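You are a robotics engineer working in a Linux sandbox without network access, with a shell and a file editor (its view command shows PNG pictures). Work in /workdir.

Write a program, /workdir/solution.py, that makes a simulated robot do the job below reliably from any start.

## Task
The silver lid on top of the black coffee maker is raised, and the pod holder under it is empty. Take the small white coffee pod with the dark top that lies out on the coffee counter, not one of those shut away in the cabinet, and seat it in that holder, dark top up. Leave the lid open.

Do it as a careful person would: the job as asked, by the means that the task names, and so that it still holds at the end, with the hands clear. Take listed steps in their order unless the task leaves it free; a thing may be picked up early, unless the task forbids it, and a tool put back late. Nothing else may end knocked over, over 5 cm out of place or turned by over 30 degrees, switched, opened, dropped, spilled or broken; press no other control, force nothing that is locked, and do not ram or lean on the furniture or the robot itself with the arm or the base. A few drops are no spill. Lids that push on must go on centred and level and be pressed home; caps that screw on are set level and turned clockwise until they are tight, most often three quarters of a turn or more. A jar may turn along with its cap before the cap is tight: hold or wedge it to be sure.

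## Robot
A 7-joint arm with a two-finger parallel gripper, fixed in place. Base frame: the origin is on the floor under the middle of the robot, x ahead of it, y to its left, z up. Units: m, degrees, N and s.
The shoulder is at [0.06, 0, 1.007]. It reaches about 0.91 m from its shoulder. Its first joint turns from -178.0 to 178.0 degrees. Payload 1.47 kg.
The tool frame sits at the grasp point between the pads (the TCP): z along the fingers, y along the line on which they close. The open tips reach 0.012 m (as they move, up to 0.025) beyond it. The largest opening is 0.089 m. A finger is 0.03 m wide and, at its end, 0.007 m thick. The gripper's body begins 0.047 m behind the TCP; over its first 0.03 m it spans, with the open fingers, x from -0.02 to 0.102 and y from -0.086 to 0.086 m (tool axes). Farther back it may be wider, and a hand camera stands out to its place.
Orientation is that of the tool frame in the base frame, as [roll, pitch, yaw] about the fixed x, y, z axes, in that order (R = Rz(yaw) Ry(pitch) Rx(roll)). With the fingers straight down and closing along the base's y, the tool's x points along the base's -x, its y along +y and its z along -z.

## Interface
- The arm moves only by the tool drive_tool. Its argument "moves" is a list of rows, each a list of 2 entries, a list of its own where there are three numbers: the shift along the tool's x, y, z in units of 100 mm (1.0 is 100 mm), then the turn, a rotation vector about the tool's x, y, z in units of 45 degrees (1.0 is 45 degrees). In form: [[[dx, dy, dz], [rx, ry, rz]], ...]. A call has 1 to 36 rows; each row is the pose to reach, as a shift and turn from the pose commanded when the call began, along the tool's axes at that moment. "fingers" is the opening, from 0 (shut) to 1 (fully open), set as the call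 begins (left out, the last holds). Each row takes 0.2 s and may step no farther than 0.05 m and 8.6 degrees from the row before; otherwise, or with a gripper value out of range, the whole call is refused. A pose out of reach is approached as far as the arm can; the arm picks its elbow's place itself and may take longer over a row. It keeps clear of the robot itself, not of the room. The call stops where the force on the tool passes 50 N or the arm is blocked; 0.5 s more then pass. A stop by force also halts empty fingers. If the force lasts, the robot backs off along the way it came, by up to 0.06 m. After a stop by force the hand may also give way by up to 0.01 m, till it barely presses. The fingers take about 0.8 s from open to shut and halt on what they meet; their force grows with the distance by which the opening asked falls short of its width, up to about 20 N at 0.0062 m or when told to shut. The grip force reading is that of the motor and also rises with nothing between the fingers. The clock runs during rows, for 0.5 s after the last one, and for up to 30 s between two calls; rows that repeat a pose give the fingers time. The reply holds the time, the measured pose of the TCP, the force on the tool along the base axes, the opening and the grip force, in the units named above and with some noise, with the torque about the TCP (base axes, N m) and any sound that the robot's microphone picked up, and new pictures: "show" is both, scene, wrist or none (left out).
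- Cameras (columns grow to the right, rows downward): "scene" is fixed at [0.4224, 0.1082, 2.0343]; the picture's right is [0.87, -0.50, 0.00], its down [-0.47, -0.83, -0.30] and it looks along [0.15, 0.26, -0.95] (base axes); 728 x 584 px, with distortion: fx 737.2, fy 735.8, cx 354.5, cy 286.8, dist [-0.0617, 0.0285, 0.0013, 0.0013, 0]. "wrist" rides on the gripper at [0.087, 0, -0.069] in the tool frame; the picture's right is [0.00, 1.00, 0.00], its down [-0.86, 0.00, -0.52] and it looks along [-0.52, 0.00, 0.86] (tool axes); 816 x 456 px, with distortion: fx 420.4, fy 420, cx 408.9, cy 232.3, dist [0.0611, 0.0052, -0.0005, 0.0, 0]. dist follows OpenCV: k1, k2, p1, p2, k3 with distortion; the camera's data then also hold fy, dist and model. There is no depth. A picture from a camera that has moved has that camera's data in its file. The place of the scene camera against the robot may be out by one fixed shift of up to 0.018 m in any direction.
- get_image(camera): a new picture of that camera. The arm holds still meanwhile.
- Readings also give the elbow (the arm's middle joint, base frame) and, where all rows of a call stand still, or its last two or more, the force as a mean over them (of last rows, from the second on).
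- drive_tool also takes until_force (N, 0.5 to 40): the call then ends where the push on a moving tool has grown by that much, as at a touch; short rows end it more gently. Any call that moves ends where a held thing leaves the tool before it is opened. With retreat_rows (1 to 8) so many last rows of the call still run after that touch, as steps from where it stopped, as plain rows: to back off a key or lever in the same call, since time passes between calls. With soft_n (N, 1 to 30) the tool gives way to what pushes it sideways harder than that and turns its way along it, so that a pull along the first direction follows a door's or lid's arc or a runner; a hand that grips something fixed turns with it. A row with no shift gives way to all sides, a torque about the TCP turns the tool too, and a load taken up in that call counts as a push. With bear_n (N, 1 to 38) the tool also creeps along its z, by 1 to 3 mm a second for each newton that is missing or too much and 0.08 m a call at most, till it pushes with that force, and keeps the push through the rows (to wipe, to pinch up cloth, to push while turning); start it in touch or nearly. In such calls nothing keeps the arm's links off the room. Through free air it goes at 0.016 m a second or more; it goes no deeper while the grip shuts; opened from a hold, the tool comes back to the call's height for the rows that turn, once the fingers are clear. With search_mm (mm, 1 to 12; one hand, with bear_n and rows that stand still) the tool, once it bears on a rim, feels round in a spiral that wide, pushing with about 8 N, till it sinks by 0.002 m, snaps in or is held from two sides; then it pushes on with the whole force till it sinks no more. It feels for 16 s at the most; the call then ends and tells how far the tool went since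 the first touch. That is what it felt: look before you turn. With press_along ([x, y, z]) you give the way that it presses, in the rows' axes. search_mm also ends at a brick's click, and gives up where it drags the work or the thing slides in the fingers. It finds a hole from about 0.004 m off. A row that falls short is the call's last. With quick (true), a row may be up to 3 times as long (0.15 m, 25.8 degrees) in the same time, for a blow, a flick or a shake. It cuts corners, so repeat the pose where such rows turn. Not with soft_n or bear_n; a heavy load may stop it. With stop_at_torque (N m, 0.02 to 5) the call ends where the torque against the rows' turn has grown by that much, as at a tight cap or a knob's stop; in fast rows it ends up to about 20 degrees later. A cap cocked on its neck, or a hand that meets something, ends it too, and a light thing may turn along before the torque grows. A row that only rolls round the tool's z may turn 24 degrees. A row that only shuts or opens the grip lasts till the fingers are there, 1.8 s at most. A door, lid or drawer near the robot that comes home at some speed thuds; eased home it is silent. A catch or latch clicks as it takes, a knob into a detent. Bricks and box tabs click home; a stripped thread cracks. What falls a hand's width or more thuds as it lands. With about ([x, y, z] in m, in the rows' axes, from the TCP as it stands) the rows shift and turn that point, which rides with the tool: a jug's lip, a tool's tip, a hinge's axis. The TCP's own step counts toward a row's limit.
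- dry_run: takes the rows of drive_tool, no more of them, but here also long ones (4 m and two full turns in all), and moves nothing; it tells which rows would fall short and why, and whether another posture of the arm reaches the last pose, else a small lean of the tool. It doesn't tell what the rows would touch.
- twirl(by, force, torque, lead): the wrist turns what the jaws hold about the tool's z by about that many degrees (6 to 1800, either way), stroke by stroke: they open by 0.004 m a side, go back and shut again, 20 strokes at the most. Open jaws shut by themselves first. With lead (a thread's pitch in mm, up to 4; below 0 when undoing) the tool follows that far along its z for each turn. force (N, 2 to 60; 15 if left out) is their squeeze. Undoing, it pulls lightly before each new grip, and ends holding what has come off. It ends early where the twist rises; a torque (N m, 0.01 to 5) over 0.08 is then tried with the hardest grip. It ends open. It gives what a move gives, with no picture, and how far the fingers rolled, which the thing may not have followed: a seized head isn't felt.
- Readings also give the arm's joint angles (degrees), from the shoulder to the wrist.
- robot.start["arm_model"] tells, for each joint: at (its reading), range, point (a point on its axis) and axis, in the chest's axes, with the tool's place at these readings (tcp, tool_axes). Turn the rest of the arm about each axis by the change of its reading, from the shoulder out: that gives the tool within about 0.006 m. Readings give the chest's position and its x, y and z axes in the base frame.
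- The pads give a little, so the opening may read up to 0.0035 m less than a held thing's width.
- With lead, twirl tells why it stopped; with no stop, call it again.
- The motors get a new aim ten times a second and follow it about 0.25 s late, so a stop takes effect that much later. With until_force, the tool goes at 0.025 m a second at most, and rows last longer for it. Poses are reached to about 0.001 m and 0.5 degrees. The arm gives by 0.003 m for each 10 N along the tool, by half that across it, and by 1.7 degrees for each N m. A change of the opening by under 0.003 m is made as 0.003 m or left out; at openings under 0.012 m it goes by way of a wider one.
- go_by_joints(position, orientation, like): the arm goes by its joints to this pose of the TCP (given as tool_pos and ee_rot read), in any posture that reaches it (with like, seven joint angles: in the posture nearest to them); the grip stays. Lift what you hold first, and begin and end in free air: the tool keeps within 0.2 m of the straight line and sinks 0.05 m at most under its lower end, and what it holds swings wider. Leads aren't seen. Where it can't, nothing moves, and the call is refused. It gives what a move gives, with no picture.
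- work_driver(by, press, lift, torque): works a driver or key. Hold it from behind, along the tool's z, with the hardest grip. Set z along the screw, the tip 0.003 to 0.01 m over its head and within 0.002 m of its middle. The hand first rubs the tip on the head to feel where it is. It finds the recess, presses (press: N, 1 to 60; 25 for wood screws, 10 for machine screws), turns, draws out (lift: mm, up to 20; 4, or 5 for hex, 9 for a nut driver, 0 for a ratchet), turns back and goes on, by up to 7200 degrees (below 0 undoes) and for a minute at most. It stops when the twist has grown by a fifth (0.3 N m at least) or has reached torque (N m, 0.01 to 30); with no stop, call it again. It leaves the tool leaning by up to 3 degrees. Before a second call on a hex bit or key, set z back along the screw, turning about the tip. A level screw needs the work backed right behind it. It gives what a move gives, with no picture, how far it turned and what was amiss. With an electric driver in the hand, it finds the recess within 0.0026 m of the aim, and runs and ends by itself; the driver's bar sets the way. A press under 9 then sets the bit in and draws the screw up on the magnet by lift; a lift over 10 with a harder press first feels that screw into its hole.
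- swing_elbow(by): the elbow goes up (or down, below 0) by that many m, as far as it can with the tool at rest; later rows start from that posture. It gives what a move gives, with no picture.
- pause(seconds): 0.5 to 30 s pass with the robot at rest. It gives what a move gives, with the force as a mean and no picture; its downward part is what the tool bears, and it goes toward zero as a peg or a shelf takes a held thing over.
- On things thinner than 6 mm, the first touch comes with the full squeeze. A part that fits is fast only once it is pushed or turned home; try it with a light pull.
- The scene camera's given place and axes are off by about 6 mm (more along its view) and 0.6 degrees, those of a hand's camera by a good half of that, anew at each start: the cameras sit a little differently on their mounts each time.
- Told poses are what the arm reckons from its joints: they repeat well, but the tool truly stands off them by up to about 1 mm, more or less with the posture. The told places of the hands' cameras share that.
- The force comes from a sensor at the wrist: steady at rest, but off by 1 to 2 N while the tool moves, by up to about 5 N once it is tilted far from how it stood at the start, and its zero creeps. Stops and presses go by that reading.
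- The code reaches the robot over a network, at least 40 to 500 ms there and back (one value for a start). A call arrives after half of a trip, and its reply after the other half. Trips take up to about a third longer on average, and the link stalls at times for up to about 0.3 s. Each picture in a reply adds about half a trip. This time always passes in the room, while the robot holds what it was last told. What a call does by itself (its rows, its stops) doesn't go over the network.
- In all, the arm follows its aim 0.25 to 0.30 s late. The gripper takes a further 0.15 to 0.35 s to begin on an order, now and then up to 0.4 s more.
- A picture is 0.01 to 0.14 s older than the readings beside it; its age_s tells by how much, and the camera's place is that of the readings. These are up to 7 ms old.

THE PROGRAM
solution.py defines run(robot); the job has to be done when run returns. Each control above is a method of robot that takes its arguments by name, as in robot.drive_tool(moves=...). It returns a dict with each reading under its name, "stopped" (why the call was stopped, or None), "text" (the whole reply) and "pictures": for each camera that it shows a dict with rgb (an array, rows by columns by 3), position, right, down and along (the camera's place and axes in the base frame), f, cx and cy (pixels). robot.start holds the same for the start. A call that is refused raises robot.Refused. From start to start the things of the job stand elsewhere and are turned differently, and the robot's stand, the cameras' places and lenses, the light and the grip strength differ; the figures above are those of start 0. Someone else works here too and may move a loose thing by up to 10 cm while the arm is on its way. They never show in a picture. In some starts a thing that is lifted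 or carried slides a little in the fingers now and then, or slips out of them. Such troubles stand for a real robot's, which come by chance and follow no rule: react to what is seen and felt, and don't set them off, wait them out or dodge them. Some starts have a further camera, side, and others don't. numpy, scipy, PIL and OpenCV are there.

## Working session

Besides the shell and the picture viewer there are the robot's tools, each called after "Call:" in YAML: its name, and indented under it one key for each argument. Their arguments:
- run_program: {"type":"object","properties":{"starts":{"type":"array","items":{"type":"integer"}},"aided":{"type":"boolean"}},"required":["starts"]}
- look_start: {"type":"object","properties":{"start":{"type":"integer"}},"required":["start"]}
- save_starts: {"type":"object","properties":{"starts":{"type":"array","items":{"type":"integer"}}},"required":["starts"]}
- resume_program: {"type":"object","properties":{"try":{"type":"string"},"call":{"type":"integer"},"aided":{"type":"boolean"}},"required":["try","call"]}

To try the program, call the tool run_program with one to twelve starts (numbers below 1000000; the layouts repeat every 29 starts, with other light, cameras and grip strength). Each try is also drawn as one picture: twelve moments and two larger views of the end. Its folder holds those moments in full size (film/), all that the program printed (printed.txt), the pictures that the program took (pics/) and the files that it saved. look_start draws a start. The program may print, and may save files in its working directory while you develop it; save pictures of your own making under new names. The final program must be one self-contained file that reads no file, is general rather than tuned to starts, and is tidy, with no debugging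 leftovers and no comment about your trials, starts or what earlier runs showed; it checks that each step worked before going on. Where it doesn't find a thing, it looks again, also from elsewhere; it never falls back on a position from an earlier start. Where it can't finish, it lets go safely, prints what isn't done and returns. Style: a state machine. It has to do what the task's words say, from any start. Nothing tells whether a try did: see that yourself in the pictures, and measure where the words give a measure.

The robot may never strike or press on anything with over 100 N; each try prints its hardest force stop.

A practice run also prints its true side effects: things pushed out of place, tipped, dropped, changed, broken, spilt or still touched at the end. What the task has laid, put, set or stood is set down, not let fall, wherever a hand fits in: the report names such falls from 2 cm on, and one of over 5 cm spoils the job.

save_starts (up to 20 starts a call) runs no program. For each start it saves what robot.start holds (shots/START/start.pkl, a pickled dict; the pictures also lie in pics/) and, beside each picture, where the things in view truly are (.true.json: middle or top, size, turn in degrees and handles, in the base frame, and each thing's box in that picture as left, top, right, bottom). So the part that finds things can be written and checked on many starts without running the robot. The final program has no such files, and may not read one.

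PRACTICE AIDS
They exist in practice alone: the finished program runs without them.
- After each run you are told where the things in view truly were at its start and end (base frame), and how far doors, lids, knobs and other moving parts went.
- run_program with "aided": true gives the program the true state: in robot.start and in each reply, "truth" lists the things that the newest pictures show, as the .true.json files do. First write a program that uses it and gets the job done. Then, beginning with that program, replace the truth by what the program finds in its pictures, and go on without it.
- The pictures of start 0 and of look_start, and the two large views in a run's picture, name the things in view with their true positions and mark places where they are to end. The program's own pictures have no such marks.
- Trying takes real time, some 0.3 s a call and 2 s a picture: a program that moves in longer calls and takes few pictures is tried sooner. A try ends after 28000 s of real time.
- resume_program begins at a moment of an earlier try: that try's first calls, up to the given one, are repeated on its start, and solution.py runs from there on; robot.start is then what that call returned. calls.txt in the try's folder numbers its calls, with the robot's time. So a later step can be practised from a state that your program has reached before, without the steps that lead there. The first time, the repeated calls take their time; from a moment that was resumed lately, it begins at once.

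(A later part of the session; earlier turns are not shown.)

View /workdir/runs/029_start309/film.png

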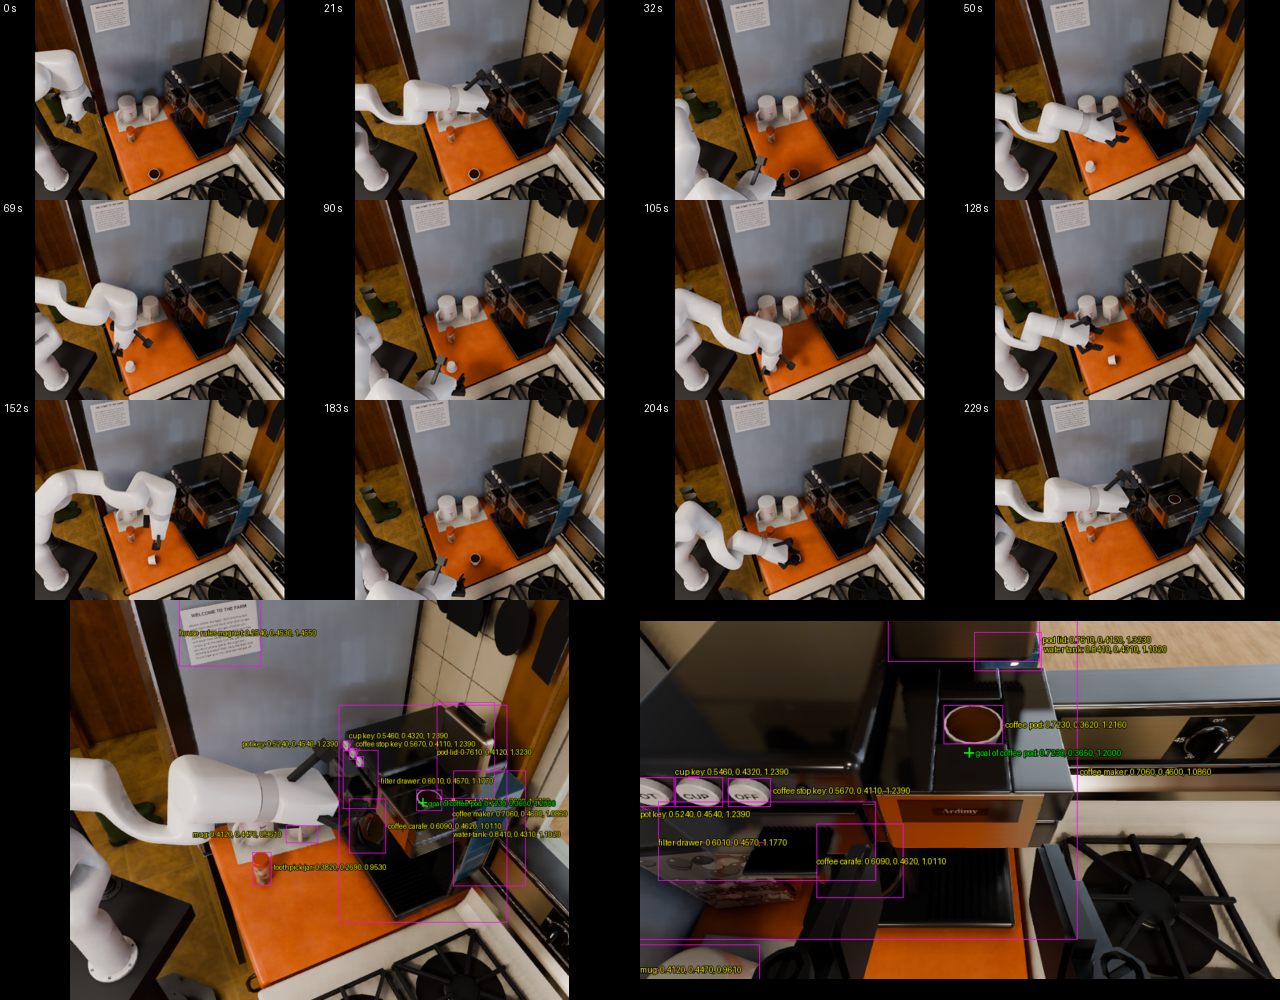

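View /workdir/runs/029_start316/film.png

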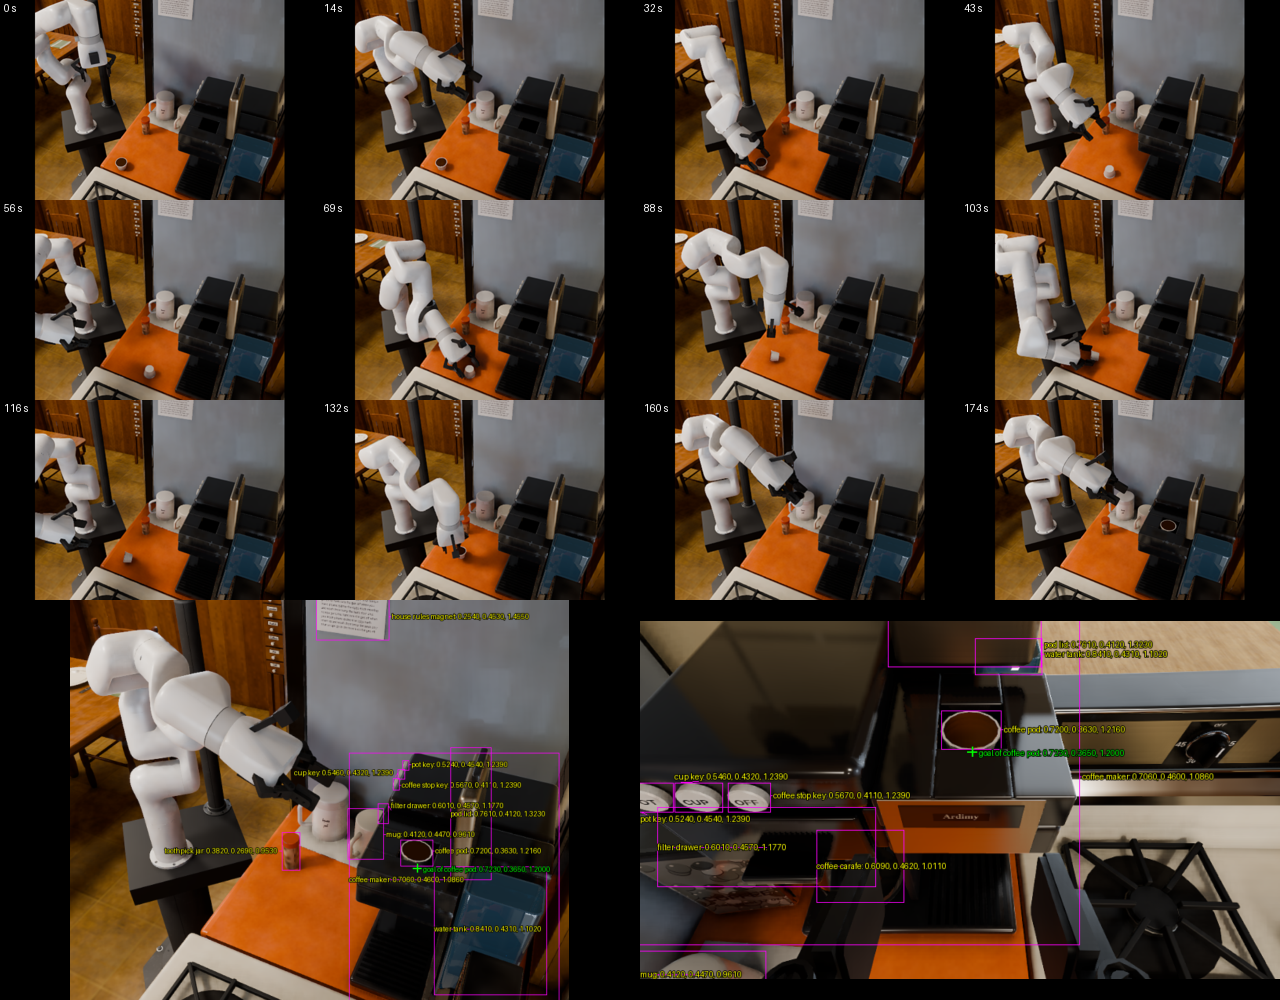

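```bash
cd /workdir; cut -c1-170 runs/029_start309/calls.txt | head -60; echo ------; cut -c1-170 runs/029_start316/calls.txt | head -50; echo -----; cut -c1-170 runs/027_start297/calls.txt | head -45
```

```text
1 7.8 s drive_tool
2 9.9 s go_by_joints
3 12.2 s drive_tool
4 12.6 s get_image
5 15.6 s drive_tool
6 16.0 s get_image
7 18.1 s drive_tool
8 18.5 s get_image
9 19.1 s dry_run
10 21.0 s drive_tool
11 22.5 s go_by_joints
12 24.2 s go_by_joints
13 26.9 s drive_tool
14 27.3 s get_image
15 30.1 s go_by_joints
16 31.7 s go_by_joints
17 32.1 s dry_run
18 35.6 s drive_tool
19 36.0 s get_image
20 38.8 s drive_tool
21 39.1 s get_image
22 42.4 s drive_tool
23 42.7 s get_image
24 44.1 s drive_tool
25 46.5 s drive_tool
26 48.2 s drive_tool
27 50.1 s drive_tool
28 52.2 s drive_tool
29 53.7 s go_by_joints
30 55.4 s go_by_joints
31 59.1 s drive_tool
32 59.5 s get_image
33 63.1 s dry_run
34 68.6 s drive_tool
35 69.0 s get_image
36 71.8 s drive_tool
37 72.2 s get_image
38 75.3 s drive_tool
39 76.4 s drive_tool
40 79.0 s drive_tool
41 80.7 s drive_tool
42 83.0 s drive_tool
43 85.1 s drive_tool
44 90.1 s drive_tool
45 90.5 s get_image
46 94.2 s dry_run
47 98.9 s drive_tool
48 99.3 s get_image
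49 102.0 s drive_tool
50 102.4 s get_image
51 105.4 s drive_tool
52 106.5 s drive_tool
53 109.3 s drive_tool
54 110.9 s drive_tool
55 114.9 s drive_tool
56 116.0 s drive_tool
57 119.4 s drive_tool
58 121.7 s drive_tool
59 124.4 s drive_tool
60 126.1 s go_by_joints
------
1 7.6 s drive_tool
2 9.5 s go_by_joints
3 11.7 s drive_tool
4 11.8 s get_image
5 14.3 s drive_tool
6 14.5 s get_image
7 16.3 s drive_tool
8 16.4 s get_image
9 16.8 s dry_run
10 18.4 s drive_tool
11 20.1 s go_by_joints
12 22.6 s drive_tool
13 22.8 s get_image
14 24.0 s dry_run
15 26.7 s drive_tool
16 26.9 s get_image
17 29.3 s drive_tool
18 29.4 s get_image
19 32.3 s drive_tool
20 32.5 s get_image
21 33.5 s drive_tool
22 35.9 s drive_tool
23 37.4 s drive_tool
24 38.7 s drive_tool
25 40.8 s drive_tool
26 42.9 s drive_tool
27 45.8 s drive_tool
28 46.0 s get_image
29 49.5 s dry_run
30 50.9 s dry_run
31 52.4 s dry_run
32 54.0 s go_by_joints
33 55.5 s go_by_joints
34 57.0 s go_by_joints
35 58.5 s go_by_joints
36 59.9 s go_by_joints
37 60.0 s dry_run
38 63.4 s drive_tool
39 63.6 s get_image
40 66.2 s drive_tool
41 66.3 s get_image
42 69.2 s drive_tool
43 70.1 s drive_tool
44 72.7 s drive_tool
45 74.2 s drive_tool
46 78.0 s drive_tool
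47 78.9 s drive_tool
48 82.0 s drive_tool
49 83.9 s drive_tool
50 86.4 s drive_tool
-----
1 7.8 s drive_tool
2 9.7 s go_by_joints
3 11.9 s drive_tool
4 12.1 s get_image
5 14.5 s drive_tool
6 14.7 s get_image
7 16.4 s drive_tool
8 16.5 s get_image
9 16.8 s dry_run
10 16.9 s dry_run
11 18.4 s drive_tool
12 21.2 s drive_tool
13 21.3 s get_image
14 22.6 s dry_run
15 25.1 s drive_tool
16 25.2 s get_image
17 27.6 s drive_tool
18 27.7 s get_image
19 30.6 s drive_tool
20 30.8 s get_image
21 31.9 s drive_tool
22 34.3 s drive_tool
23 36.1 s drive_tool
24 38.2 s drive_tool
25 40.3 s drive_tool
26 42.8 s drive_tool
27 42.9 s get_image
28 45.9 s dry_run
29 49.2 s drive_tool
30 49.3 s get_image
31 51.8 s drive_tool
32 51.9 s get_image
33 54.5 s drive_tool
34 55.4 s drive_tool
35 58.1 s drive_tool
36 59.6 s drive_tool
37 62.9 s drive_tool
38 63.8 s drive_tool
39 67.3 s drive_tool
40 69.2 s drive_tool
41 71.7 s drive_tool
42 73.8 s drive_tool
43 75.6 s go_by_joints
44 77.1 s go_by_joints
45 78.6 s go_by_joints
```

```bash
cd /workdir; sed -n 1,420p solution.py
```

```text
"""Take the coffee pod from the counter and seat it, dark top up, in the coffee maker's open holder.

The fixed cameras give the counter's place; the wrist camera then finds the holder and the pod. The hand takes the
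pod by its rim from a low angle, measures it in the fingers, lowers it into the holder and looks at the result. A pod
that has been moved or has slipped out is looked for anew, and one that has toppled is stood up first.
"""

import collections
import contextlib
import enum
import itertools

import cv2
import numpy as np
from scipy import ndimage, optimize
from scipy.spatial.transform import Rotation

UP = np.array([0.0, 0.0, 1.0])


def unit(v):
    return v / np.linalg.norm(v, axis=-1, keepdims=True)


def level(heading):
    """The horizontal direction with this heading."""
    return np.array([np.cos(heading), np.sin(heading), 0.0])


def wrap(angle):
    return (angle + np.pi) % (2 * np.pi) - np.pi


def bearing(start, end):
    return np.arctan2(end[1] - start[1], end[0] - start[0])


def turn_between(a, b):
    return Rotation.from_matrix(a.T @ b).as_rotvec()


def line(start, waypoints, step=0.035):
    """Poses in short steps along straight lines from a pose through the waypoints."""
    poses, (pos, rot) = [], start
    for next_pos, next_rot in waypoints:
        turn = turn_between(rot, next_rot)
        count = max(np.linalg.norm(next_pos - pos) / step, np.linalg.norm(turn) / np.radians(6), 1)
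        for share in np.linspace(0, 1, int(np.ceil(count)) + 1)[1:]:
            poses.append((pos + share * (next_pos - pos), rot @ Rotation.from_rotvec(share * turn).as_matrix()))
        pos, rot = next_pos, next_rot
    return poses


def lattice(*axes):
    return np.stack(np.meshgrid(*axes, indexing="ij"), -1)


def steps(span, step):
    n = int(round(span / step))
    return np.arange(-n, n + 1) * step


def tool_pose(reading):
    turn = Rotation.from_euler("xyz", reading["ee_rot"], degrees=True)
    return np.array(reading["tool_pos"], float), turn.as_matrix()


class Frame:
    """An upright frame in the base frame; its heights are those above the floor."""

    def __init__(self, x, y, yaw):
        self.origin = np.array([x, y, 0.0])
        self.yaw = yaw
        self.inward = yaw + np.pi / 2
        self.axes = np.stack([level(yaw), level(self.inward), UP])

    def to_base(self, points):
        return np.asarray(points, float) @ self.axes + self.origin

    def from_base(self, points):
        return (np.asarray(points, float) - self.origin) @ self.axes.T


class View:
    """A picture with its camera model; shift corrects the camera's place along its own axes."""

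    def __init__(self, picture, shift=(0.0, 0.0, 0.0)):
        self.rgb = np.asarray(picture["rgb"], np.float32)
        self.axes = unit(np.array([picture[k] for k in ("right", "down", "along")], float))
        self.origin = np.array(picture["position"], float) + np.asarray(shift) @ self.axes
        self.focal = np.array([picture["f"], picture.get("fy") or picture["f"]])
        self.centre = np.array([picture["cx"], picture["cy"]])
        self.dist = np.zeros(5) if picture.get("dist") is None else np.array(picture["dist"], float)

    def project(self, points):
        """Pixels of base-frame points; those behind the camera land far outside."""
        local = (points - self.origin) @ self.axes.T
        depth = np.maximum(local[..., 2], 1e-3)
        x, y = local[..., 0] / depth, local[..., 1] / depth
        r2 = np.minimum(x * x + y * y, 4.0)
        k1, k2, p1, p2, k3 = self.dist
        gain = 1 + r2 * (k1 + r2 * (k2 + r2 * k3))
        bent = np.stack([x * gain + 2 * p1 * x * y + p2 * (r2 + 2 * x * x),
                         y * gain + 2 * p2 * x * y + p1 * (r2 + 2 * y * y)], -1)
        return np.where(local[..., 2:] > 1e-3, bent * self.focal + self.centre, -1e4)

    def shows(self, points):
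        pixels = self.project(points)
        rows, cols = self.rgb.shape[:2]
        return np.all((pixels >= 1) & (pixels <= [cols - 2, rows - 2]), axis=-1)

    def sample(self, image, points, outside=0.0):
        """Values of a one-channel image where the points appear."""
        pixels = self.project(points)
        flat = pixels.reshape(-1, 2).T[::-1]
        values = ndimage.map_coordinates(image, flat, order=1, cval=outside)
        return values.reshape(pixels.shape[:-1])

    def pick(self, image, points):
        """Like sample, but from the nearest pixels of an image with any channels; NaN outside it."""
        col, row = np.moveaxis(np.rint(self.project(points)).astype(int), -1, 0)
        inside = (col >= 0) & (col < image.shape[1]) & (row >= 0) & (row < image.shape[0])
        values = image[row * inside, col * inside]
        values[~inside] = np.nan
        return values

    def smooth(self, sigma):
        return cv2.GaussianBlur(self.rgb, (0, 0), sigma)


def ramp(value, low, high):
    return np.clip((value - low) / (high - low), 0, 1)


def climb(score, start, span, step, rounds=4):
    """Coarse-to-fine grid search; score takes rows of parameters and the round's number."""
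    best, span, step = (np.array(v, float) for v in (start, span, step))
    for k in range(rounds):
        grid = best + lattice(*map(steps, span, step)).reshape(-1, len(best))
        values = score(grid, k)
        best, span, step = grid[np.argmax(values)], step * (span > 0), step / 2
    return best, float(values.max())


# The furniture, in the machine's frame: origin under the holder, x to the right, y to the back.
COUNTER_Z, STOVE_Z, TRAY_Z, DECK_Z = 0.91, 0.915, 0.936, 1.235
COUNTER_LEFT, COUNTER_RIGHT, COUNTER_FRONT, TRAY_FRONT = -0.39, 0.078, -0.402, -0.072
DECK_RIGHT, DECK_FRONT, HOLDER_HALF = 0.069, -0.074, 0.0265

Surface = collections.namedtuple("Surface", "box z")  # box: x range, y range
WORKTOPS = (Surface((COUNTER_LEFT, COUNTER_RIGHT, -0.41, TRAY_FRONT), COUNTER_Z),
            Surface((COUNTER_RIGHT, 0.16, -0.44, 0.05), STOVE_Z),
            Surface((-0.22, DECK_RIGHT, TRAY_FRONT, 0.05), TRAY_Z))
DECK = Surface((-0.06, DECK_RIGHT, DECK_FRONT, 0.05), DECK_Z)

POD_RADIUS, POD_FOOT_RADIUS, POD_HEIGHT, TOP_RADIUS = 0.024, 0.017, 0.033, 0.022
SIDE_LEAN, SIDE_HEIGHT = np.radians(77), 0.020  # of a pod that lies on its side, and of its middle


def orange(rgb):
    """How much each pixel looks like the counter's laminate, from 0 to 1."""
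    r, g, b = np.moveaxis(rgb, -1, 0)
    hue = (g - b) / np.maximum(r - b, 1)
    chroma = (r - b) / np.maximum(r, 1)
    return ramp(hue, 0.54, 0.47) * ramp(chroma, 0.55, 0.75) * ramp(r, 60, 130)


def white(rgb):
    """How much each pixel looks like white enamel or plastic, from 0 to 1."""
    high, low = rgb.max(-1), rgb.min(-1)
    return ramp(low / np.maximum(high, 1), 0.50, 0.68) * ramp(high, 70, 120)


def black(rgb):
    return ramp(rgb.max(-1), 70, 40)


def placed(poses, points):
    """Machine-frame points in the base frame, for each row (x, y, yaw) of poses."""
    x, y, yaw = poses.T[:, :, None]
    u, v, z = points.T
    cos, sin = np.cos(yaw), np.sin(yaw)
    return np.stack([x + cos * u - sin * v, y + sin * u + cos * v, z + 0 * x], -1)


def search_counter(views):
    """Rough machine frame from the pattern of orange counter, white stove and black drip tray."""
    cell, reach, margin = 0.01, 1.5, 50
    axis = steps(reach, cell)
    inner = axis[margin:-margin]
    points = lattice(axis, axis, [COUNTER_Z])[:, :, 0]
    maps = np.zeros((3,) + points.shape[:2], np.float32)
    for view in views:
        rgb = view.smooth(1.5)
        for layer, colour in zip(maps, (orange, white, black)):
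            layer += view.sample(colour(rgb) - 0.3, points) / len(views)
    pattern = (  # colour, weight, x range, y range
        (0, 2.0, -0.21, 0.08, -0.40, -0.08), (0, 0.4, -0.38, -0.20, -0.40, -0.37),
        (0, -0.7, -0.38, 0.10, -0.45, -0.41), (0, -0.7, 0.08, 0.14, -0.40, -0.08),
        (0, -0.4, -0.22, 0.06, -0.07, -0.03), (1, 0.5, 0.09, 0.15, -0.40, -0.08),
        (2, 0.5, -0.22, 0.06, -0.07, -0.01), (2, 0.3, 0.20, 0.33, -0.32, -0.20))
    best = (-np.inf,)
    for yaw in np.radians(np.arange(0, 360, 4.0)):
        cells = np.float32((Frame(0, 0, yaw).to_base(points)[..., :2] + reach) / cell)
        sums = [cv2.integral(cv2.remap(m, cells[..., 1], cells[..., 0], cv2.INTER_LINEAR)) for m in maps]
        score = np.where(inner > -COUNTER_FRONT, 0.0, -np.inf)  # the robot stands before the counter
        for colour, weight, *box in pattern:
            edges = np.round(np.array(box) / cell).astype(int)
            x0, x1, y0, y1 = (slice(margin + k, margin + k + len(inner)) for k in edges)
            total = sums[colour][x1, y1] - sums[colour][x0, y1] - sums[colour][x1, y0] + sums[colour][x0, y0]
            score = score + weight * total / ((edges[1] - edges[0]) * (edges[3] - edges[2]))
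        i, j = np.unravel_index(np.argmax(score), score.shape)
        best = max(best, (score[i, j], yaw, inner[i], inner[j]))
    score, yaw, x, y = best
    return Frame(*Frame(0, 0, yaw).to_base([x, y, 0])[:2], wrap(yaw)), score


def fit_counter(view, guess):
    """Machine frame from the counter's edges at the stove, the front and the drip tray."""
    edges = (((COUNTER_RIGHT, -0.38), (COUNTER_RIGHT, -0.09), (1, 0), 24),
             ((-0.22, COUNTER_FRONT), (0.06, COUNTER_FRONT), (0, -1), 12),
             ((-0.20, TRAY_FRONT), (0.05, TRAY_FRONT), (0, 1), 12))
    points = np.vstack([np.linspace((*a, COUNTER_Z), (*b, COUNTER_Z), n) for a, b, _, n in edges])
    outward = np.vstack([np.tile((*out, 0), (n, 1)) for _, _, out, n in edges])
    image = cv2.GaussianBlur(orange(view.smooth(1.0)), (0, 0), 1.5)

    def score(poses, round_):
        offset = outward * 0.008 / 1.4 ** round_
        inside = view.sample(image, placed(poses, points - offset))
        outside = view.sample(image, placed(poses, points + offset), outside=1.0)
        return (inside * (1 - outside)).mean(-1)

    pose, quality = climb(score, [*guess.origin[:2], guess.yaw], [0.07, 0.06, 0.2], [0.006, 0.006, 0.02])
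    return Frame(*pose), quality


def find_counter(views):
    """The machine's frame as the counter gives it, or None."""
    guess, likeness = search_counter(views)
    frame, quality = max((fit_counter(view, guess) for view in views), key=lambda fit: fit[1])
    return frame if likeness > 1.0 and quality > 0.2 else None


def finger_outline(half_gap):
    """Points on the outline of the fully open fingers, and the way out of it, in tool axes."""
    edges = (((0.011, 0.0, 0.0113), (-0.011, 0.0, 0.0113), (0, -1, 0), 10),
             ((-0.0140, 0.0, 0.008), (-0.0140, 0.0, -0.010), (0, -1, 0), 8),
             ((0.0150, 0.0072, 0.009), (0.0150, 0.0072, -0.002), (0, 1, 0), 8),
             ((0.0150, 0.003, 0.0108), (0.0150, 0.006, 0.0108), (0, 0, 1), 5))
    points = np.vstack([np.linspace(a, b, n) for a, b, _, n in edges]) + [0, half_gap, 0]
    outward = np.vstack([np.tile(out, (n, 1)) for _, _, out, n in edges])
    return np.vstack([points, points * [1, -1, 1]]), np.vstack([outward, outward * [1, -1, 1]])


def calibrate_wrist(shots):
    """How far the wrist camera sits off its told place, from (picture, reading) pairs with open fingers."""
    prepared = []
    for picture, reading in shots:
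        view, (pos, rot) = View(picture), tool_pose(reading)
        points, outward = finger_outline(reading["finger_gap"] / 2)
        images = [np.log(view.smooth(sigma).max(-1) + 12) for sigma in (2.5, 1.2)]
        prepared.append((view, images, points @ rot.T + pos, outward @ rot.T))

    def score(shifts, round_):
        total = 0
        for view, images, points, outward in prepared:
            image, offset = (images[0], 0.001) if round_ == 0 else (images[1], 0.0005)
            moved = points - (shifts @ view.axes)[:, None]
            step = view.sample(image, moved + offset * outward) - view.sample(image, moved - offset * outward)
            total = total + np.tanh(np.maximum(step, -0.1) / 0.6).mean(-1)
        return total / len(prepared)

    return climb(score, [0, 0, 0], [0.0105, 0.012, 0.014], [0.0015, 0.0015, 0.002], rounds=5)


def fit_holder(view, guess, span):
    """Machine frame from the black square recess and the outline of the deck round it, and how well it fits."""
    run = np.linspace(-0.021, 0.021, 8)
    rim, outward = [], []
    for out in np.array([(1, 0, 0), (-1, 0, 0), (0, 1, 0), (0, -1, 0)]):
        rim.append(HOLDER_HALF * out + np.outer(run, np.cross(UP, out)) + DECK_Z * UP)
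        outward.append(np.tile(out, (len(run), 1)))
    rim, outward = np.vstack(rim), np.vstack(outward)
    border = np.vstack([np.linspace((DECK_RIGHT, -0.06, DECK_Z), (DECK_RIGHT, 0.05, DECK_Z), 12),
                        np.linspace((-0.05, DECK_FRONT, DECK_Z), (0.06, DECK_FRONT, DECK_Z), 12)])
    across = np.repeat([(1, 0, 0), (0, -1, 0)], 12, axis=0)
    images = [np.log(view.smooth(sigma).mean(-1) + 4) for sigma in (3.0, 1.8, 1.2)]

    def score(poses, round_):
        image, offset = images[min(round_, 2)], (0.004, 0.0025, 0.0015)[min(round_, 2)]

        def contrast(points, way):
            beyond = view.sample(image, placed(poses, points + offset * way), np.nan)
            within = view.sample(image, placed(poses, points - offset * way), np.nan)
            return np.tanh(np.nan_to_num(beyond - within) / 0.8)

        return contrast(rim, outward).mean(-1) + 0.3 * np.abs(contrast(border, across)).mean(-1)

    pose, _ = climb(score, [*guess.origin[:2], guess.yaw], [span, span, 0.06], [0.003, 0.003, 0.02], rounds=2)
    pose, quality = climb(lambda poses, k: score(poses, k + 2), pose, [0.004, 0.004, 0.02], [0.001, 0.001, 0.01])
    return Frame(*pose), quality


def ring(radius, count):
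    angles = np.linspace(0, 2 * np.pi, count, endpoint=False)
    return radius * np.stack([np.cos(angles), np.sin(angles), 0 * angles], -1)


def spot_top(view, frame, box, height, cell=0.001):
    """The place in a box of the frame that looks most like the pod's dark top in its white rim."""
    pad = 0.03
    u, v = (np.arange(low - pad, high + pad, cell) for low, high in (box[:2], box[2:]))
    points = frame.to_base(lattice(u, v, [height])[:, :, 0])
    rgb = view.smooth(0.6)
    pale = np.log(np.minimum(view.sample(rgb.min(-1), points), 80) + 10)
    bright = view.sample(rgb.max(-1), points, outside=255.0)
    radius = np.linalg.norm(lattice(steps(pad, cell), steps(pad, cell)), axis=-1)

    def mean(image, kernel):
        return cv2.filter2D(np.float32(image), -1, np.float32(kernel / kernel.sum()))

    rim, top = np.abs(radius - 0.023) < 0.0008, radius < 0.019
    contrast = (mean(cv2.dilate(pale, np.ones((3, 3))), rim) - mean(pale, top)) / 2
    score = contrast * mean(ramp(bright, 120, 80), top)
    edge = int(pad / cell)
    score, points = score[edge:-edge, edge:-edge], points[edge:-edge, edge:-edge]
    best = np.unravel_index(np.argmax(score), score.shape)
    return points[best], float(score[best])


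def fit_top(view, guess):
    """Centre and axis of the pod's top from the circle where the dark top meets the rim, or None."""
    pale = np.log(view.smooth(0.8).min(-1) + 15)
    spokes = ring(1.0, 48)
    centre, lean = np.array(guess, float), np.zeros(2)

    def circle(centre, lean, radii):
        turn = Rotation.from_rotvec([*lean, 0])
        return centre + turn.apply(spokes)[:, None] * np.asarray(radii)[:, None]

    for reach in (0.007, 0.003, 0.0015):
        radii = TOP_RADIUS + steps(reach, 0.0001)
        inner, outer = (view.sample(pale, circle(centre, lean, radii + d), np.nan) for d in (-0.0005, 0.0005))
        rise = np.nan_to_num(outer - inner)
        strong = rise.max(1) > 0.2
        first = np.argmax(rise >= np.maximum(0.6 * rise.max(1), 0.2)[:, None], axis=1)
        ahead = np.arange(len(radii)) - first[:, None]
        peak = np.argmax(np.where((ahead >= 0) & (ahead < 12), rise, -1), axis=1)
        if strong.sum() < 20:
            return None
        found = circle(centre, lean, radii)[np.arange(len(spokes)), peak][strong]
        rays = unit(found - view.origin)
        rays += 1.7 / view.focal[0] * unit(rays - unit(centre - view.origin))  # blur shrinks the dark top

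        def misfit(p):
            axis = Rotation.from_rotvec([*p[3:], 0]).apply(UP)
            hits = view.origin + rays * (((p[:3] - view.origin) @ axis) / (rays @ axis))[:, None]
            return np.r_[np.linalg.norm(hits - p[:3], axis=1) - TOP_RADIUS, 0.002 * p[3:]] * 1000

        fit = optimize.least_squares(misfit, [*centre, *lean], loss="cauchy", f_scale=0.3, x_scale=[1, 1, 3, 50, 50])
        centre, lean = fit.x[:3], fit.x[3:]
    if np.sum(np.abs(fit.fun[:-2]) < 0.6) < 20:
        return None
    return centre, Rotation.from_rotvec([*lean, 0]).apply(UP)


def at_height(view, point, height):
    """The point moved along the line of sight to a known height."""
    ray = point - view.origin
    return view.origin + ray * (height - view.origin[2]) / ray[2]


class Pod:
    """Where the pod is: its middle, the direction in which its dark top faces, and the height it rests on."""

    def __init__(self, centre, axis, ground):
        self.centre, self.axis, self.ground = centre, axis, ground
        self.top = centre + axis * POD_HEIGHT / 2
        self.lean = np.arccos(np.clip(axis[2], -1, 1))
        self.heading = np.arctan2(axis[1], axis[0])
        self.upright, self.on_side = self.lean < np.radians(20), abs(self.lean - np.pi / 2) < np.radians(45)

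    def edges(self):
        """Points round its rim and its foot."""
        turn = Rotation.from_rotvec(self.lean * level(self.heading + np.pi / 2))
        return self.top + turn.apply(np.vstack([ring(POD_RADIUS, 24), ring(POD_FOOT_RADIUS, 24) - POD_HEIGHT * UP]))


class Matcher:
    """Compares a view with the look of pods that lie on their side or stand on their head."""

    def __init__(self, view):
        rgb = view.smooth(1.0)
        high, low = rgb.max(-1), rgb.min(-1)
        self.view, self.tints = view, np.log(rgb + 25)
        self.pale = ramp(low / np.maximum(high, 1), 0.21, 0.38) * ramp(high, 45, 80)
        self.dark = (1 - self.pale) * (0.8 + 0.2 * ramp(high, 150, 100))

    def outline(self, centres, axes, offset):
        """How much of each pod's outline lies on an edge in the picture."""
        sight = unit(centres - self.view.origin)
        across = unit(np.cross(sight, self.view.axes[1]))
        spokes = ring(1.0, 16)
        ways = spokes[:, :1] * across + spokes[:, 1:2] * np.cross(sight, across)
        radial = unit(ways - 0.9999 * np.sum(ways * axes, -1, keepdims=True) * axes)
        rim, foot = POD_RADIUS * radial + POD_HEIGHT / 2 * axes, POD_FOOT_RADIUS * radial - POD_HEIGHT / 2 * axes
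        corners = np.where(np.sum((rim - foot) * ways, -1, keepdims=True) > 0, rim, foot)
        sides, outward = np.roll(corners, -1, 1) - corners, unit(ways + np.roll(ways, -1, 1))
        lengths = np.linalg.norm(np.cross(sides, sight), axis=-1)
        edge = 0
        for share in (0.25, 0.75):
            points = centres + corners + share * sides
            inner, outer = (self.view.pick(self.tints, points + d * outward) for d in (-offset, offset))
            edge = edge + np.tanh(np.nan_to_num(np.abs(inner - outer).max(-1)) / 0.35) / 2
        return np.sum(edge * lengths, -1) / lengths.sum(-1)

    def colours(self, centres, axes):
        """How much of what shows of each pod has the right colour: the top dark, the rest white."""
        sight, spokes, half = unit(centres - self.view.origin), ring(1.0, 8), POD_HEIGHT / 2 * axes
        first = unit(np.cross(axes, [0.6, 0.8, 0.001]))
```

```bash
cd /workdir; md5sum solution.py; sed -n 420,830p solution.py
```

```text
13edc514b2df07130bcc75cf21042d3b  solution.py
        first = unit(np.cross(axes, [0.6, 0.8, 0.001]))
        radial = spokes[:, :1] * first + spokes[:, 1:2] * np.cross(axes, first)
        patches = ((self.dark, half + 0.013 * radial, axes, 1.5), (self.pale, 0.010 * radial - half, -axes, 0.9),
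                   (self.pale, 0.020 * radial, radial - 0.2 * axes, 4.0))  # colour, points, normals, area
        match = seen = 0
        for image, points, normals, area in patches:
            weights = area * np.maximum(-np.sum(normals * sight, -1) - 0.2, 0) * np.ones(len(spokes))
            match = match + np.sum(weights * np.nan_to_num(self.view.pick(image, centres + points)), -1)
            seen = seen + weights.sum(-1)
        return match / seen

    def likeness(self, rows, ground, on_side, round_=0):
        centres, axes = (value[:, None] for value in toppled(rows, ground, on_side))
        offset = (0.004, 0.003, 0.002, 0.0015)[min(round_, 3)]
        return self.outline(centres, axes, offset) * self.colours(centres, axes) ** 2

    def fit(self, row, ground, on_side, span=0.005):
        """The likeliest pod near a row (x, y, heading), and its likeness."""
        row, likeness = climb(lambda rows, round_: self.likeness(rows, ground, on_side, round_), row,
                              [span, span, 0.5 * on_side], [0.0025, 0.0025, 0.25], rounds=5)
        return Pod(*(value[0] for value in toppled(row[None], ground, on_side)), ground), likeness


def toppled(rows, ground, on_side):
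    """Centres and axes of toppled pods from rows (x, y, heading)."""
    x, y, heading = rows.T
    lean, height = (SIDE_LEAN, SIDE_HEIGHT) if on_side else (np.pi, POD_HEIGHT / 2)
    axes = np.c_[np.sin(lean) * np.cos(heading), np.sin(lean) * np.sin(heading), np.full_like(x, np.cos(lean))]
    return np.c_[x, y, np.full_like(x, ground + height)], axes


def find_standing(view, frame, surface):
    """The pod that stands dark top up on a surface, or None, and how sure that is."""
    rim_z = surface.z + POD_HEIGHT
    spot, score = spot_top(view, frame, surface.box, rim_z)
    top = fit_top(view, spot) if score > 0.2 else None
    leeway = 0.12 * (view.origin[2] - rim_z) + 0.002
    if not top or top[1][2] < np.cos(np.radians(15)) or abs(top[0][2] - rim_z) > leeway:
        return None, 0.0
    return Pod(at_height(view, top[0], rim_z) - POD_HEIGHT / 2 * UP, UP, surface.z), score


def find_toppled(view, frame, surface):
    """The likeliest pod on its side or on its head on a surface, and its likeness."""
    matcher, box = Matcher(view), surface.box
    grid = lattice(np.arange(box[0], box[1], 0.005), np.arange(box[2], box[3], 0.005), [surface.z + SIDE_HEIGHT])
    places = frame.to_base(grid.reshape(-1, 3))
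    places = places[view.shows(places) & (view.sample(ndimage.maximum_filter(matcher.pale, 15), places) > 0.5)]
    fits = [(None, 0.0)]
    for on_side, headings in ((True, np.radians(np.arange(0, 360, 30))), (False, [0.0])) if len(places) else ():
        rows = np.vstack([places * [1, 1, 0] + [0, 0, heading] for heading in headings])
        best = np.argsort(-matcher.likeness(rows, surface.z, on_side))[:10]
        fits += [matcher.fit(row, surface.z, on_side) for row in rows[best]]
    return max(fits, key=lambda fit: fit[1])


# The hand, in tool axes.
FULL_GAP, APPROACH_GAP, RELEASE_GAP = 0.089, 0.070, 0.057
CAMERA = np.array([0.087, 0.0, -0.069])
FINGER_CORNERS = np.array([(-0.0165, 0.0, 0.0225), (0.0165, 0.0, 0.0225)])  # of the tips, when on the pod
GRIP_DEPTH = 0.0155  # the pod is held this far above the lower of these corners
LOW, HIGH = 0.045, 0.16  # heights of the stops on the way down to the counter

FIXTURES = np.array([  # x range, y range, z range
    (COUNTER_LEFT, COUNTER_RIGHT, COUNTER_FRONT, 0.3, 0, COUNTER_Z),
    (COUNTER_RIGHT, 0.9, -0.47, 0.3, 0, STOVE_Z),
    (0.155, 0.9, -0.37, 0.3, 0, 0.952),  # the stove's grates
    (0.38, 0.9, -0.37, 0.3, 0, 1.10),  # what stands on the stove
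    (-0.39, 0.9, 0.058, 0.3, 0, 1.45),  # the stove's panel, the machine's back and its lid
    (-0.225, DECK_RIGHT, TRAY_FRONT, 0.3, 0, TRAY_Z),
    (-0.07, DECK_RIGHT, DECK_FRONT, 0.3, 1.15, DECK_Z),
    (-0.23, -0.068, -0.078, 0.3, 1.135, 1.27),  # the machine's filter side
    (-0.19, -0.11, -0.108, 0.0, 1.13, 1.21),  # the filter drawer's handle
    (-0.082, -0.071, -0.027, 0.3, 0, 1.15),  # the wall beside the carafe
    (-0.215, -0.093, -0.05, 0.3, 0, 1.135),  # the carafe
    (-0.155, -0.12, -0.10, 0.0, 0, 1.10),  # its handle
    (-0.39, -0.225, -0.05, 0.3, 0, 1.17),  # packets beside the machine
    (-1.2, COUNTER_LEFT, -0.52, 0.3, 0, 2.0)])  # fridge


def off_fixtures(points):
    """How far machine-frame points lie outside each fixture, along each axis."""
    points = points[..., None, :]
    return np.maximum(np.maximum(FIXTURES[:, ::2] - points, points - FIXTURES[:, 1::2]), 0)


def hand_rotation(heading, tilt):
    """Tool axes with the fingers pointing along heading, tilt below level, the camera on top."""
    ahead = level(heading)
    z = ahead * np.cos(tilt) - UP * np.sin(tilt)
    x = ahead * np.sin(tilt) + UP * np.cos(tilt)
    return np.stack([x, np.cross(z, x), z], 1)


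def tip_drop(rot):
    """How far the fingertips reach below the TCP."""
    return -(FINGER_CORNERS @ rot[2]).min()


def grip_point(tilt):
    """Where in the tool the pod is to be held: equally far from the two lower edges of the pad."""
    corner = FINGER_CORNERS[int(tilt > np.pi / 2)]
    return corner - np.sign(corner) * GRIP_DEPTH / (abs(np.cos(tilt)) + np.sin(tilt))


def hand_balls():
    """Balls (x, y, z, radius) that cover the half-open hand and the wrist, however it is turned."""
    y = APPROACH_GAP / 2
    side = np.array([(0.008, y + 0.003, 0.011, 0.009), (-0.008, y + 0.003, 0.011, 0.009),
                     (0.008, y + 0.004, -0.006, 0.010), (-0.008, y + 0.004, -0.006, 0.010),
                     (0.007, y + 0.012, -0.025, 0.012), (-0.007, y + 0.012, -0.025, 0.012),
                     (0, y + 0.022, -0.043, 0.016), (0, 0.070, -0.066, 0.015),
                     (0, 0.030, -0.075, 0.028), (0, 0.022, -0.115, 0.037)])
    middle = np.array([(-0.038, 0, -0.103, 0.027), (*CAMERA, 0.025),
                       (0, 0, -0.155, 0.045), (0, 0, -0.20, 0.047), (0, 0, -0.245, 0.047)])
    wrist = np.c_[ring(0.076, 10) + [0, 0, -0.247], np.full(10, 0.048)]
    return np.vstack([side, side * [1, -1, 1, 1], middle, wrist])


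class Clutter:
    """Room round the counter: the fixtures, and all but the pod that hides the laminate, taken as tall."""

    CELL, TALL = 0.003, COUNTER_Z + 0.13

    def __init__(self, views, frame, pod):
        self.frame, self.balls = frame, hand_balls()
        self.corner = np.array([COUNTER_LEFT, COUNTER_FRONT + 0.012])
        u = np.arange(self.corner[0], COUNTER_RIGHT - 0.01, self.CELL)
        v = np.arange(self.corner[1], TRAY_FRONT - 0.015, self.CELL)
        cells = frame.to_base(lattice(u, v, [COUNTER_Z])[:, :, 0])
        taken = np.ones(cells.shape[:2], bool)
        for view in views:
            r, g, b = np.moveaxis(view.smooth(1.0), -1, 0)
            bare = np.uint8((g - b < 0.52 * (r - b)) & (r - b > 0.76 * r) & (r > 35))
            if view.shows(pod.centre):
                outline = cv2.convexHull(np.int32(view.project(pod.edges())))
                cv2.fillConvexPoly(bare, outline, 1)
                cv2.polylines(bare, [outline], True, 1, 9)
            taken &= view.sample(np.float32(bare), cells) < 0.5
        taken = ndimage.binary_opening(ndimage.binary_closing(np.pad(taken, 2), iterations=2), np.ones((3, 3)))
        self.distance = ndimage.distance_transform_edt(~np.pad(taken, 58)) * self.CELL
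        self.corner -= 60 * self.CELL

    def free_round(self, points):
        """Level distance from machine-frame points to the nearest loose thing."""
        cells = ((points[:, :2] - self.corner) / self.CELL).T
        return ndimage.map_coordinates(self.distance, cells, order=1, mode="nearest")

    def clearance(self, poses):
        """The least room round the hand at these poses; a top under it counts only where it is very near."""
        points = self.frame.from_base(np.vstack([self.balls[:, :3] @ rot.T + pos for pos, rot in poses]))
        radii = np.tile(self.balls[:, 3], len(poses))
        apart = off_fixtures(points)
        over = np.linalg.norm(apart[..., :2], axis=-1) < 0.5 * (points[:, 2:] - FIXTURES[:, 5])
        fixed = (np.linalg.norm(apart, axis=-1) - radii[:, None]) * np.where(over, 3, 1)
        loose = np.hypot(self.free_round(points), np.maximum(points[:, 2] - self.TALL, 0)) - radii
        return min(fixed.min(), loose.min())

    def clear_ways(self, start, *ways):
        """Those of the ways from a pose that have room; the last one counts as clear."""
        return [way for way in ways[:-1] if self.clearance(line(start, way)) > 0.012] + [ways[-1]]


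class Stance:
    """The hand at work; it gets there at a slant that keeps the place in view, or flat to pass under things."""

    def __init__(self, pos, heading, tilt, flat=False):
        self.pos, self.heading, self.tilt, self.flat = pos, heading, tilt, flat
        self.rot, self.steep = hand_rotation(heading, tilt), tilt > np.radians(80)

    def pose(self, height=0.0):
        slant = 0.45 * np.cos(min(1.5 * self.tilt, np.pi / 2))
        rise, back = (0.6 * height, 1.3 * height) if self.flat else (height, slant * height)
        return self.pos + rise * UP - back * level(self.heading), self.rot

    def way(self):
        return [self.pose(height) for height in (HIGH, 0.09, LOW, 0.0)]

    def entry(self, shoulder):
        """The way in; a hand that is to face far round gets there by the outward heading, as its wrist must."""
        outward = bearing(shoulder, self.pos)
        swing, top = wrap(self.heading - outward), self.pose(HIGH)
        return [(top[0], hand_rotation(outward + swing / 3, self.tilt))] * int(self.steep and abs(swing) > 1) + [top]

    def exit(self, shoulder):
        return self.entry(shoulder)[::-1]

    def like(self, other):
        turn = np.linalg.norm(turn_between(self.rot, other.rot))
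        return np.linalg.norm(self.pos - other.pos) < 0.015 and turn < np.radians(14)

    def merit(self, clutter, shoulder):
        """Room for the hand and ease for the arm, which has more scope on the stove's side; None if blocked."""
        room = clutter.clearance(self.way())
        swing = wrap(self.heading - bearing(shoulder, self.pos))
        cramped = max(0.30 - np.linalg.norm((self.pos - 0.25 * self.rot[:, 2] - shoulder)[:2]), 0)
        awkward = 0.004 * swing ** 2 + 0.03 * max(-swing, 0) * np.cos(self.tilt) + 0.08 * cramped
        return min(room, 0.03) - awkward if room > 0.006 else None


class Grasp(Stance):
    """A stance with the pod between the fingers; square if they close across its axis."""

    def __init__(self, pod, heading, tilt, flat=False):
        self.pod = pod
        self.square = not pod.on_side or abs(np.sin(heading - pod.heading)) < 0.14
        if not self.square:
            point, self.gap = pod.centre, 0.026
        elif pod.upright or pod.on_side:
            point, self.gap = pod.top, 0.043
        else:
            point, self.gap = pod.centre + 0.004 * UP, 0.038
        super().__init__(point - hand_rotation(heading, tilt) @ grip_point(tilt), heading, tilt, flat)

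    def on(self, pod):
        """The same grasp on the pod as it is seen now."""
        return Grasp(pod, self.heading + pod.on_side * wrap(pod.heading - self.pod.heading), self.tilt, self.flat)

    def set_down(self, spot, heading, tilt):
        """The stance that has the held pod rest on a spot, and the pod as it then is."""
        rot = hand_rotation(heading, tilt)
        turn = rot @ self.rot.T
        pod = Pod(turn @ (self.pod.centre - self.pos), turn @ self.pod.axis, COUNTER_Z)
        height = max(-pod.edges()[:, 2].min(), tip_drop(rot) + 0.003)
        return Stance(spot - pod.centre * [1, 1, 0] + height * UP, heading, tilt), pod


def ranked(options):
    """The second entries of (merit, option) pairs, the best first."""
    return [option for _, option in sorted(options, key=lambda entry: -entry[0])]


def rated_grasps(pod, tilts, clutter, shoulder):
    """(merit, grasp) for the grasps that have room."""
    outward = bearing(shoulder, pod.centre)
    sheltered = bool(clutter.frame.from_base(pod.centre)[1] > TRAY_FRONT - 0.01)
    swings = list(np.radians(np.arange(-60, 121, 7.5)))
    if pod.on_side:
        swings += list(wrap(pod.heading - outward + np.array([0, np.pi])))
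    rated = []
    for tilt, swing, flat in itertools.product(tilts, swings, {False, sheltered}):
        grasp = Grasp(pod, outward + swing, tilt, flat)
        if abs(swing) < 2.9 if grasp.steep else -1.1 < swing < 2.1:
            rated.append((grasp.merit(clutter, shoulder), grasp))
    return [(merit, grasp) for merit, grasp in rated if merit is not None]


def open_places(tilt, clutter, shoulder):
    """(worth, spot, heading) of places in the middle of the counter where the hand can set the pod down."""
    spots = clutter.frame.to_base(lattice([-0.09, -0.05, -0.01], [-0.29, -0.25], [COUNTER_Z]).reshape(-1, 3))
    places = []
    for swing in np.radians([-90, -25, 0, 25, 50, 90]):
        rated = []
        for spot in spots:
            stance = Grasp(Pod(spot + 0.008 * UP, UP, COUNTER_Z), bearing(shoulder, spot) + swing, tilt)
            merit = stance.merit(clutter, shoulder)
            if merit is not None and (stance.steep or swing > -1):
                around = clutter.free_round(clutter.frame.from_base([spot]))[0]
                rated.append((merit + 0.1 * min(around, 0.13), spot, stance.heading))
        places += sorted(rated, key=lambda place: -place[0])[:1]
    return places


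def rank_regrasps(pod, clutter, shoulder):
    """Pairs of a grasp and a set-down that stand the pod up, turn it onto its side, or bring it into the open."""
    tilts = np.radians([18, 26, 38, 55, 72, 88, 97])
    places = {tilt: open_places(tilt, clutter, shoulder) for tilt in tilts}
    options = []
    for (merit, grasp), tilt in itertools.product(rated_grasps(pod, tilts, clutter, shoulder), tilts):
        for worth, spot, heading in places[tilt] if grasp.square or tilt == grasp.tilt else []:
            stance, left = grasp.set_down(spot, heading, tilt)
            askew = abs(wrap(left.heading - bearing(shoulder, spot))) * left.on_side
            if tilt == grasp.tilt:
                gain = 0.02 * grasp.square - 0.015 * askew
            elif left.lean < np.radians(28):
                gain = 0.2 - 0.05 * left.lean
            elif pod.lean > np.radians(135) and left.lean < np.radians(112):
                gain = 0.3 - 0.1 * left.lean - 0.005 * askew
            else:
                continue
            options.append((gain + merit + worth, (grasp, stance)))
    return ranked(options)


MAST, MAST_RADIUS = np.array([-0.11, 0.17]), 0.03  # on the robot's stand
LINK_RADIUS, FOREARM = 0.06, 0.3425


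class Arm:
    """Foresees the arm's postures: it follows the tool with the least turn of its joints."""

    def __init__(self, start):
        model, chest = start["arm_model"], np.array(start["chest position"])
        self.at, self.range = np.radians(model["at"]), np.radians(model["range"])
        self.points, self.axes = chest + model["point"], unit(np.array(model["axis"]))
        self.tool = chest + model["tcp"], np.array(model["tool_axes"]).T
        self.shoulder, self.frame = self.points[0], None

    def chain(self, joints):
        """The joints' points and axes, and the tool's pose."""
        rot, shift, points, axes = np.eye(3), np.zeros(3), [], []
        turns = Rotation.from_rotvec(self.axes * (joints - self.at)[:, None]).as_matrix()
        for point, axis, turn in zip(self.points, self.axes, turns):
            points.append(rot @ point + shift)
            axes.append(rot @ axis)
            rot, shift = rot @ turn, shift + rot @ (point - turn @ point)
        return np.array(points), np.array(axes), rot @ self.tool[0] + shift, rot @ self.tool[1]

    def jacobian(self, joints):
        points, axes, pos, rot = self.chain(joints)
        return np.vstack([np.cross(axes, pos - points).T, axes.T]), pos, rot

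    def follow(self, joints, poses):
        """The postures at poses that lie near one another."""
        postures = []
        for aim_pos, aim_rot in poses:
            for _ in range(2):
                jacobian, pos, rot = self.jacobian(joints)
                error = np.r_[aim_pos - pos, rot @ turn_between(rot, aim_rot)]
                joints = joints + jacobian.T @ np.linalg.solve(jacobian @ jacobian.T + 1e-4 * np.eye(6), error)
            postures.append(joints)
        return postures

    def swings(self, joints, count=14, step=0.25):
        """Runs of postures that take the elbow ever farther round, either way, with the tool at rest."""
        jacobian, *pose = self.jacobian(joints)
        free = np.linalg.svd(jacobian)[2][-1]
        for way in (step * free, -step * free):
            swing = [joints]
            for _ in range(count):
                swing = swing + self.follow(swing[-1] + way, [pose])
                way = step * unit(swing[-1] - swing[-2])
                yield swing[1:]

    def links(self, joints):
        """Points along the upper arm and the forearm."""
        points, axes, _, _ = self.chain(joints)
        return np.vstack([np.linspace(points[1], points[2], 5)[2:], points[3],
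                          points[4] - np.outer(np.linspace(FOREARM - 0.04, 0.1, 5), axes[4])])

    def room(self, postures):
        """How far the links keep off the mast and the furniture."""
        points = np.vstack([self.links(joints) for joints in postures])
        to_mast = np.linalg.norm(points[:, :2] - MAST, axis=1) - MAST_RADIUS
        to_fixtures = np.linalg.norm(off_fixtures(self.frame.from_base(points)), axis=-1)
        return min(to_mast.min(), to_fixtures.min()) - LINK_RADIUS

    def plan(self, joints, poses):
        """The swing of the elbow, maybe an empty one, after which a way is easiest; None if the arm can't go it."""
        options, least_room = [], min(0.01, self.room([joints]) - 0.003)
        for swing in [[], *self.swings(joints)]:
            onward = np.array(self.follow([joints, *swing][-1], poses))
            postures = np.array([joints, *swing, *onward])
            room = self.room(postures)
            to_stops = min((postures[1:] - self.range[:, 0]).min(), (self.range[:, 1] - postures[1:]).min())
            lag = max(np.linalg.norm(self.chain(posture)[2] - pos) for posture, (pos, _) in zip(onward, poses))
            if room > least_room and to_stops > 0 and lag < 0.005:
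                travel = np.linalg.norm(np.diff(postures, axis=0), axis=1).sum() + 2 * bool(swing)
                twist, bend = np.mean(onward[:, 2] ** 2), onward[:, 5].min()  # a wrist bent backwards has little scope
                ease = 0.1 * (min(to_stops, 0.3) + min(bend, 0.15)) - 0.002 * travel - 0.015 * twist
                options.append((min(room, 0.05) + ease, swing))
        return ranked(options)[0] if options else None


class Hand:
    """Moves the tool through poses given in the base frame."""

    def __init__(self, robot):
        self.robot, self.arm = robot, Arm(robot.start)
        self.reading = robot.start
        self.pos, self.rot = tool_pose(robot.start)

    @property
    def gap(self):
        return self.reading["finger_gap"]

    @property
    def joints(self):
        return np.radians(self.reading["joint angles"])

    def note(self, reading, aimed_rot):
        """Take a reply in; the aimed orientation is steadier than the read one while both agree."""
        self.reading = reading
        self.pos, rot = tool_pose(reading)
        error = turn_between(aimed_rot, rot)
        agrees = np.linalg.norm(error) < np.radians(1.0)
        self.rot = aimed_rot @ Rotation.from_rotvec(0.2 * error).as_matrix() if agrees else rot

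    def rows(self, poses):
        return [[(self.rot.T @ (pos - self.pos) / 0.1).tolist(),
                 (turn_between(self.rot, rot) / np.radians(45)).tolist()] for pos, rot in poses]

    def line(self, waypoints, step=0.035):
        return line((self.pos, self.rot), waypoints, step)

    def move(self, *waypoints, step=0.035, **options):
        """Go through the waypoints in straight lines; tells whether nothing stopped the tool."""
        poses = self.line(waypoints, step)
        for first in range(0, len(poses), 36):
            part = poses[first:first + 36]
            self.note(self.robot.drive_tool(moves=self.rows(part), **options), part[-1][1])
            if self.reading["stopped"] or np.linalg.norm(self.pos - part[-1][0]) > 0.008:
                return False
        return True

    def reaches(self, *waypoints):
        return "would fall short" not in self.robot.dry_run(moves=self.rows(waypoints))["text"]

    def set_gap(self, gap):
        still = [[[0, 0, 0], [0, 0, 0]]] * 4
        self.note(self.robot.drive_tool(moves=still, fingers=min(gap / FULL_GAP, 1.0)), self.rot)
```

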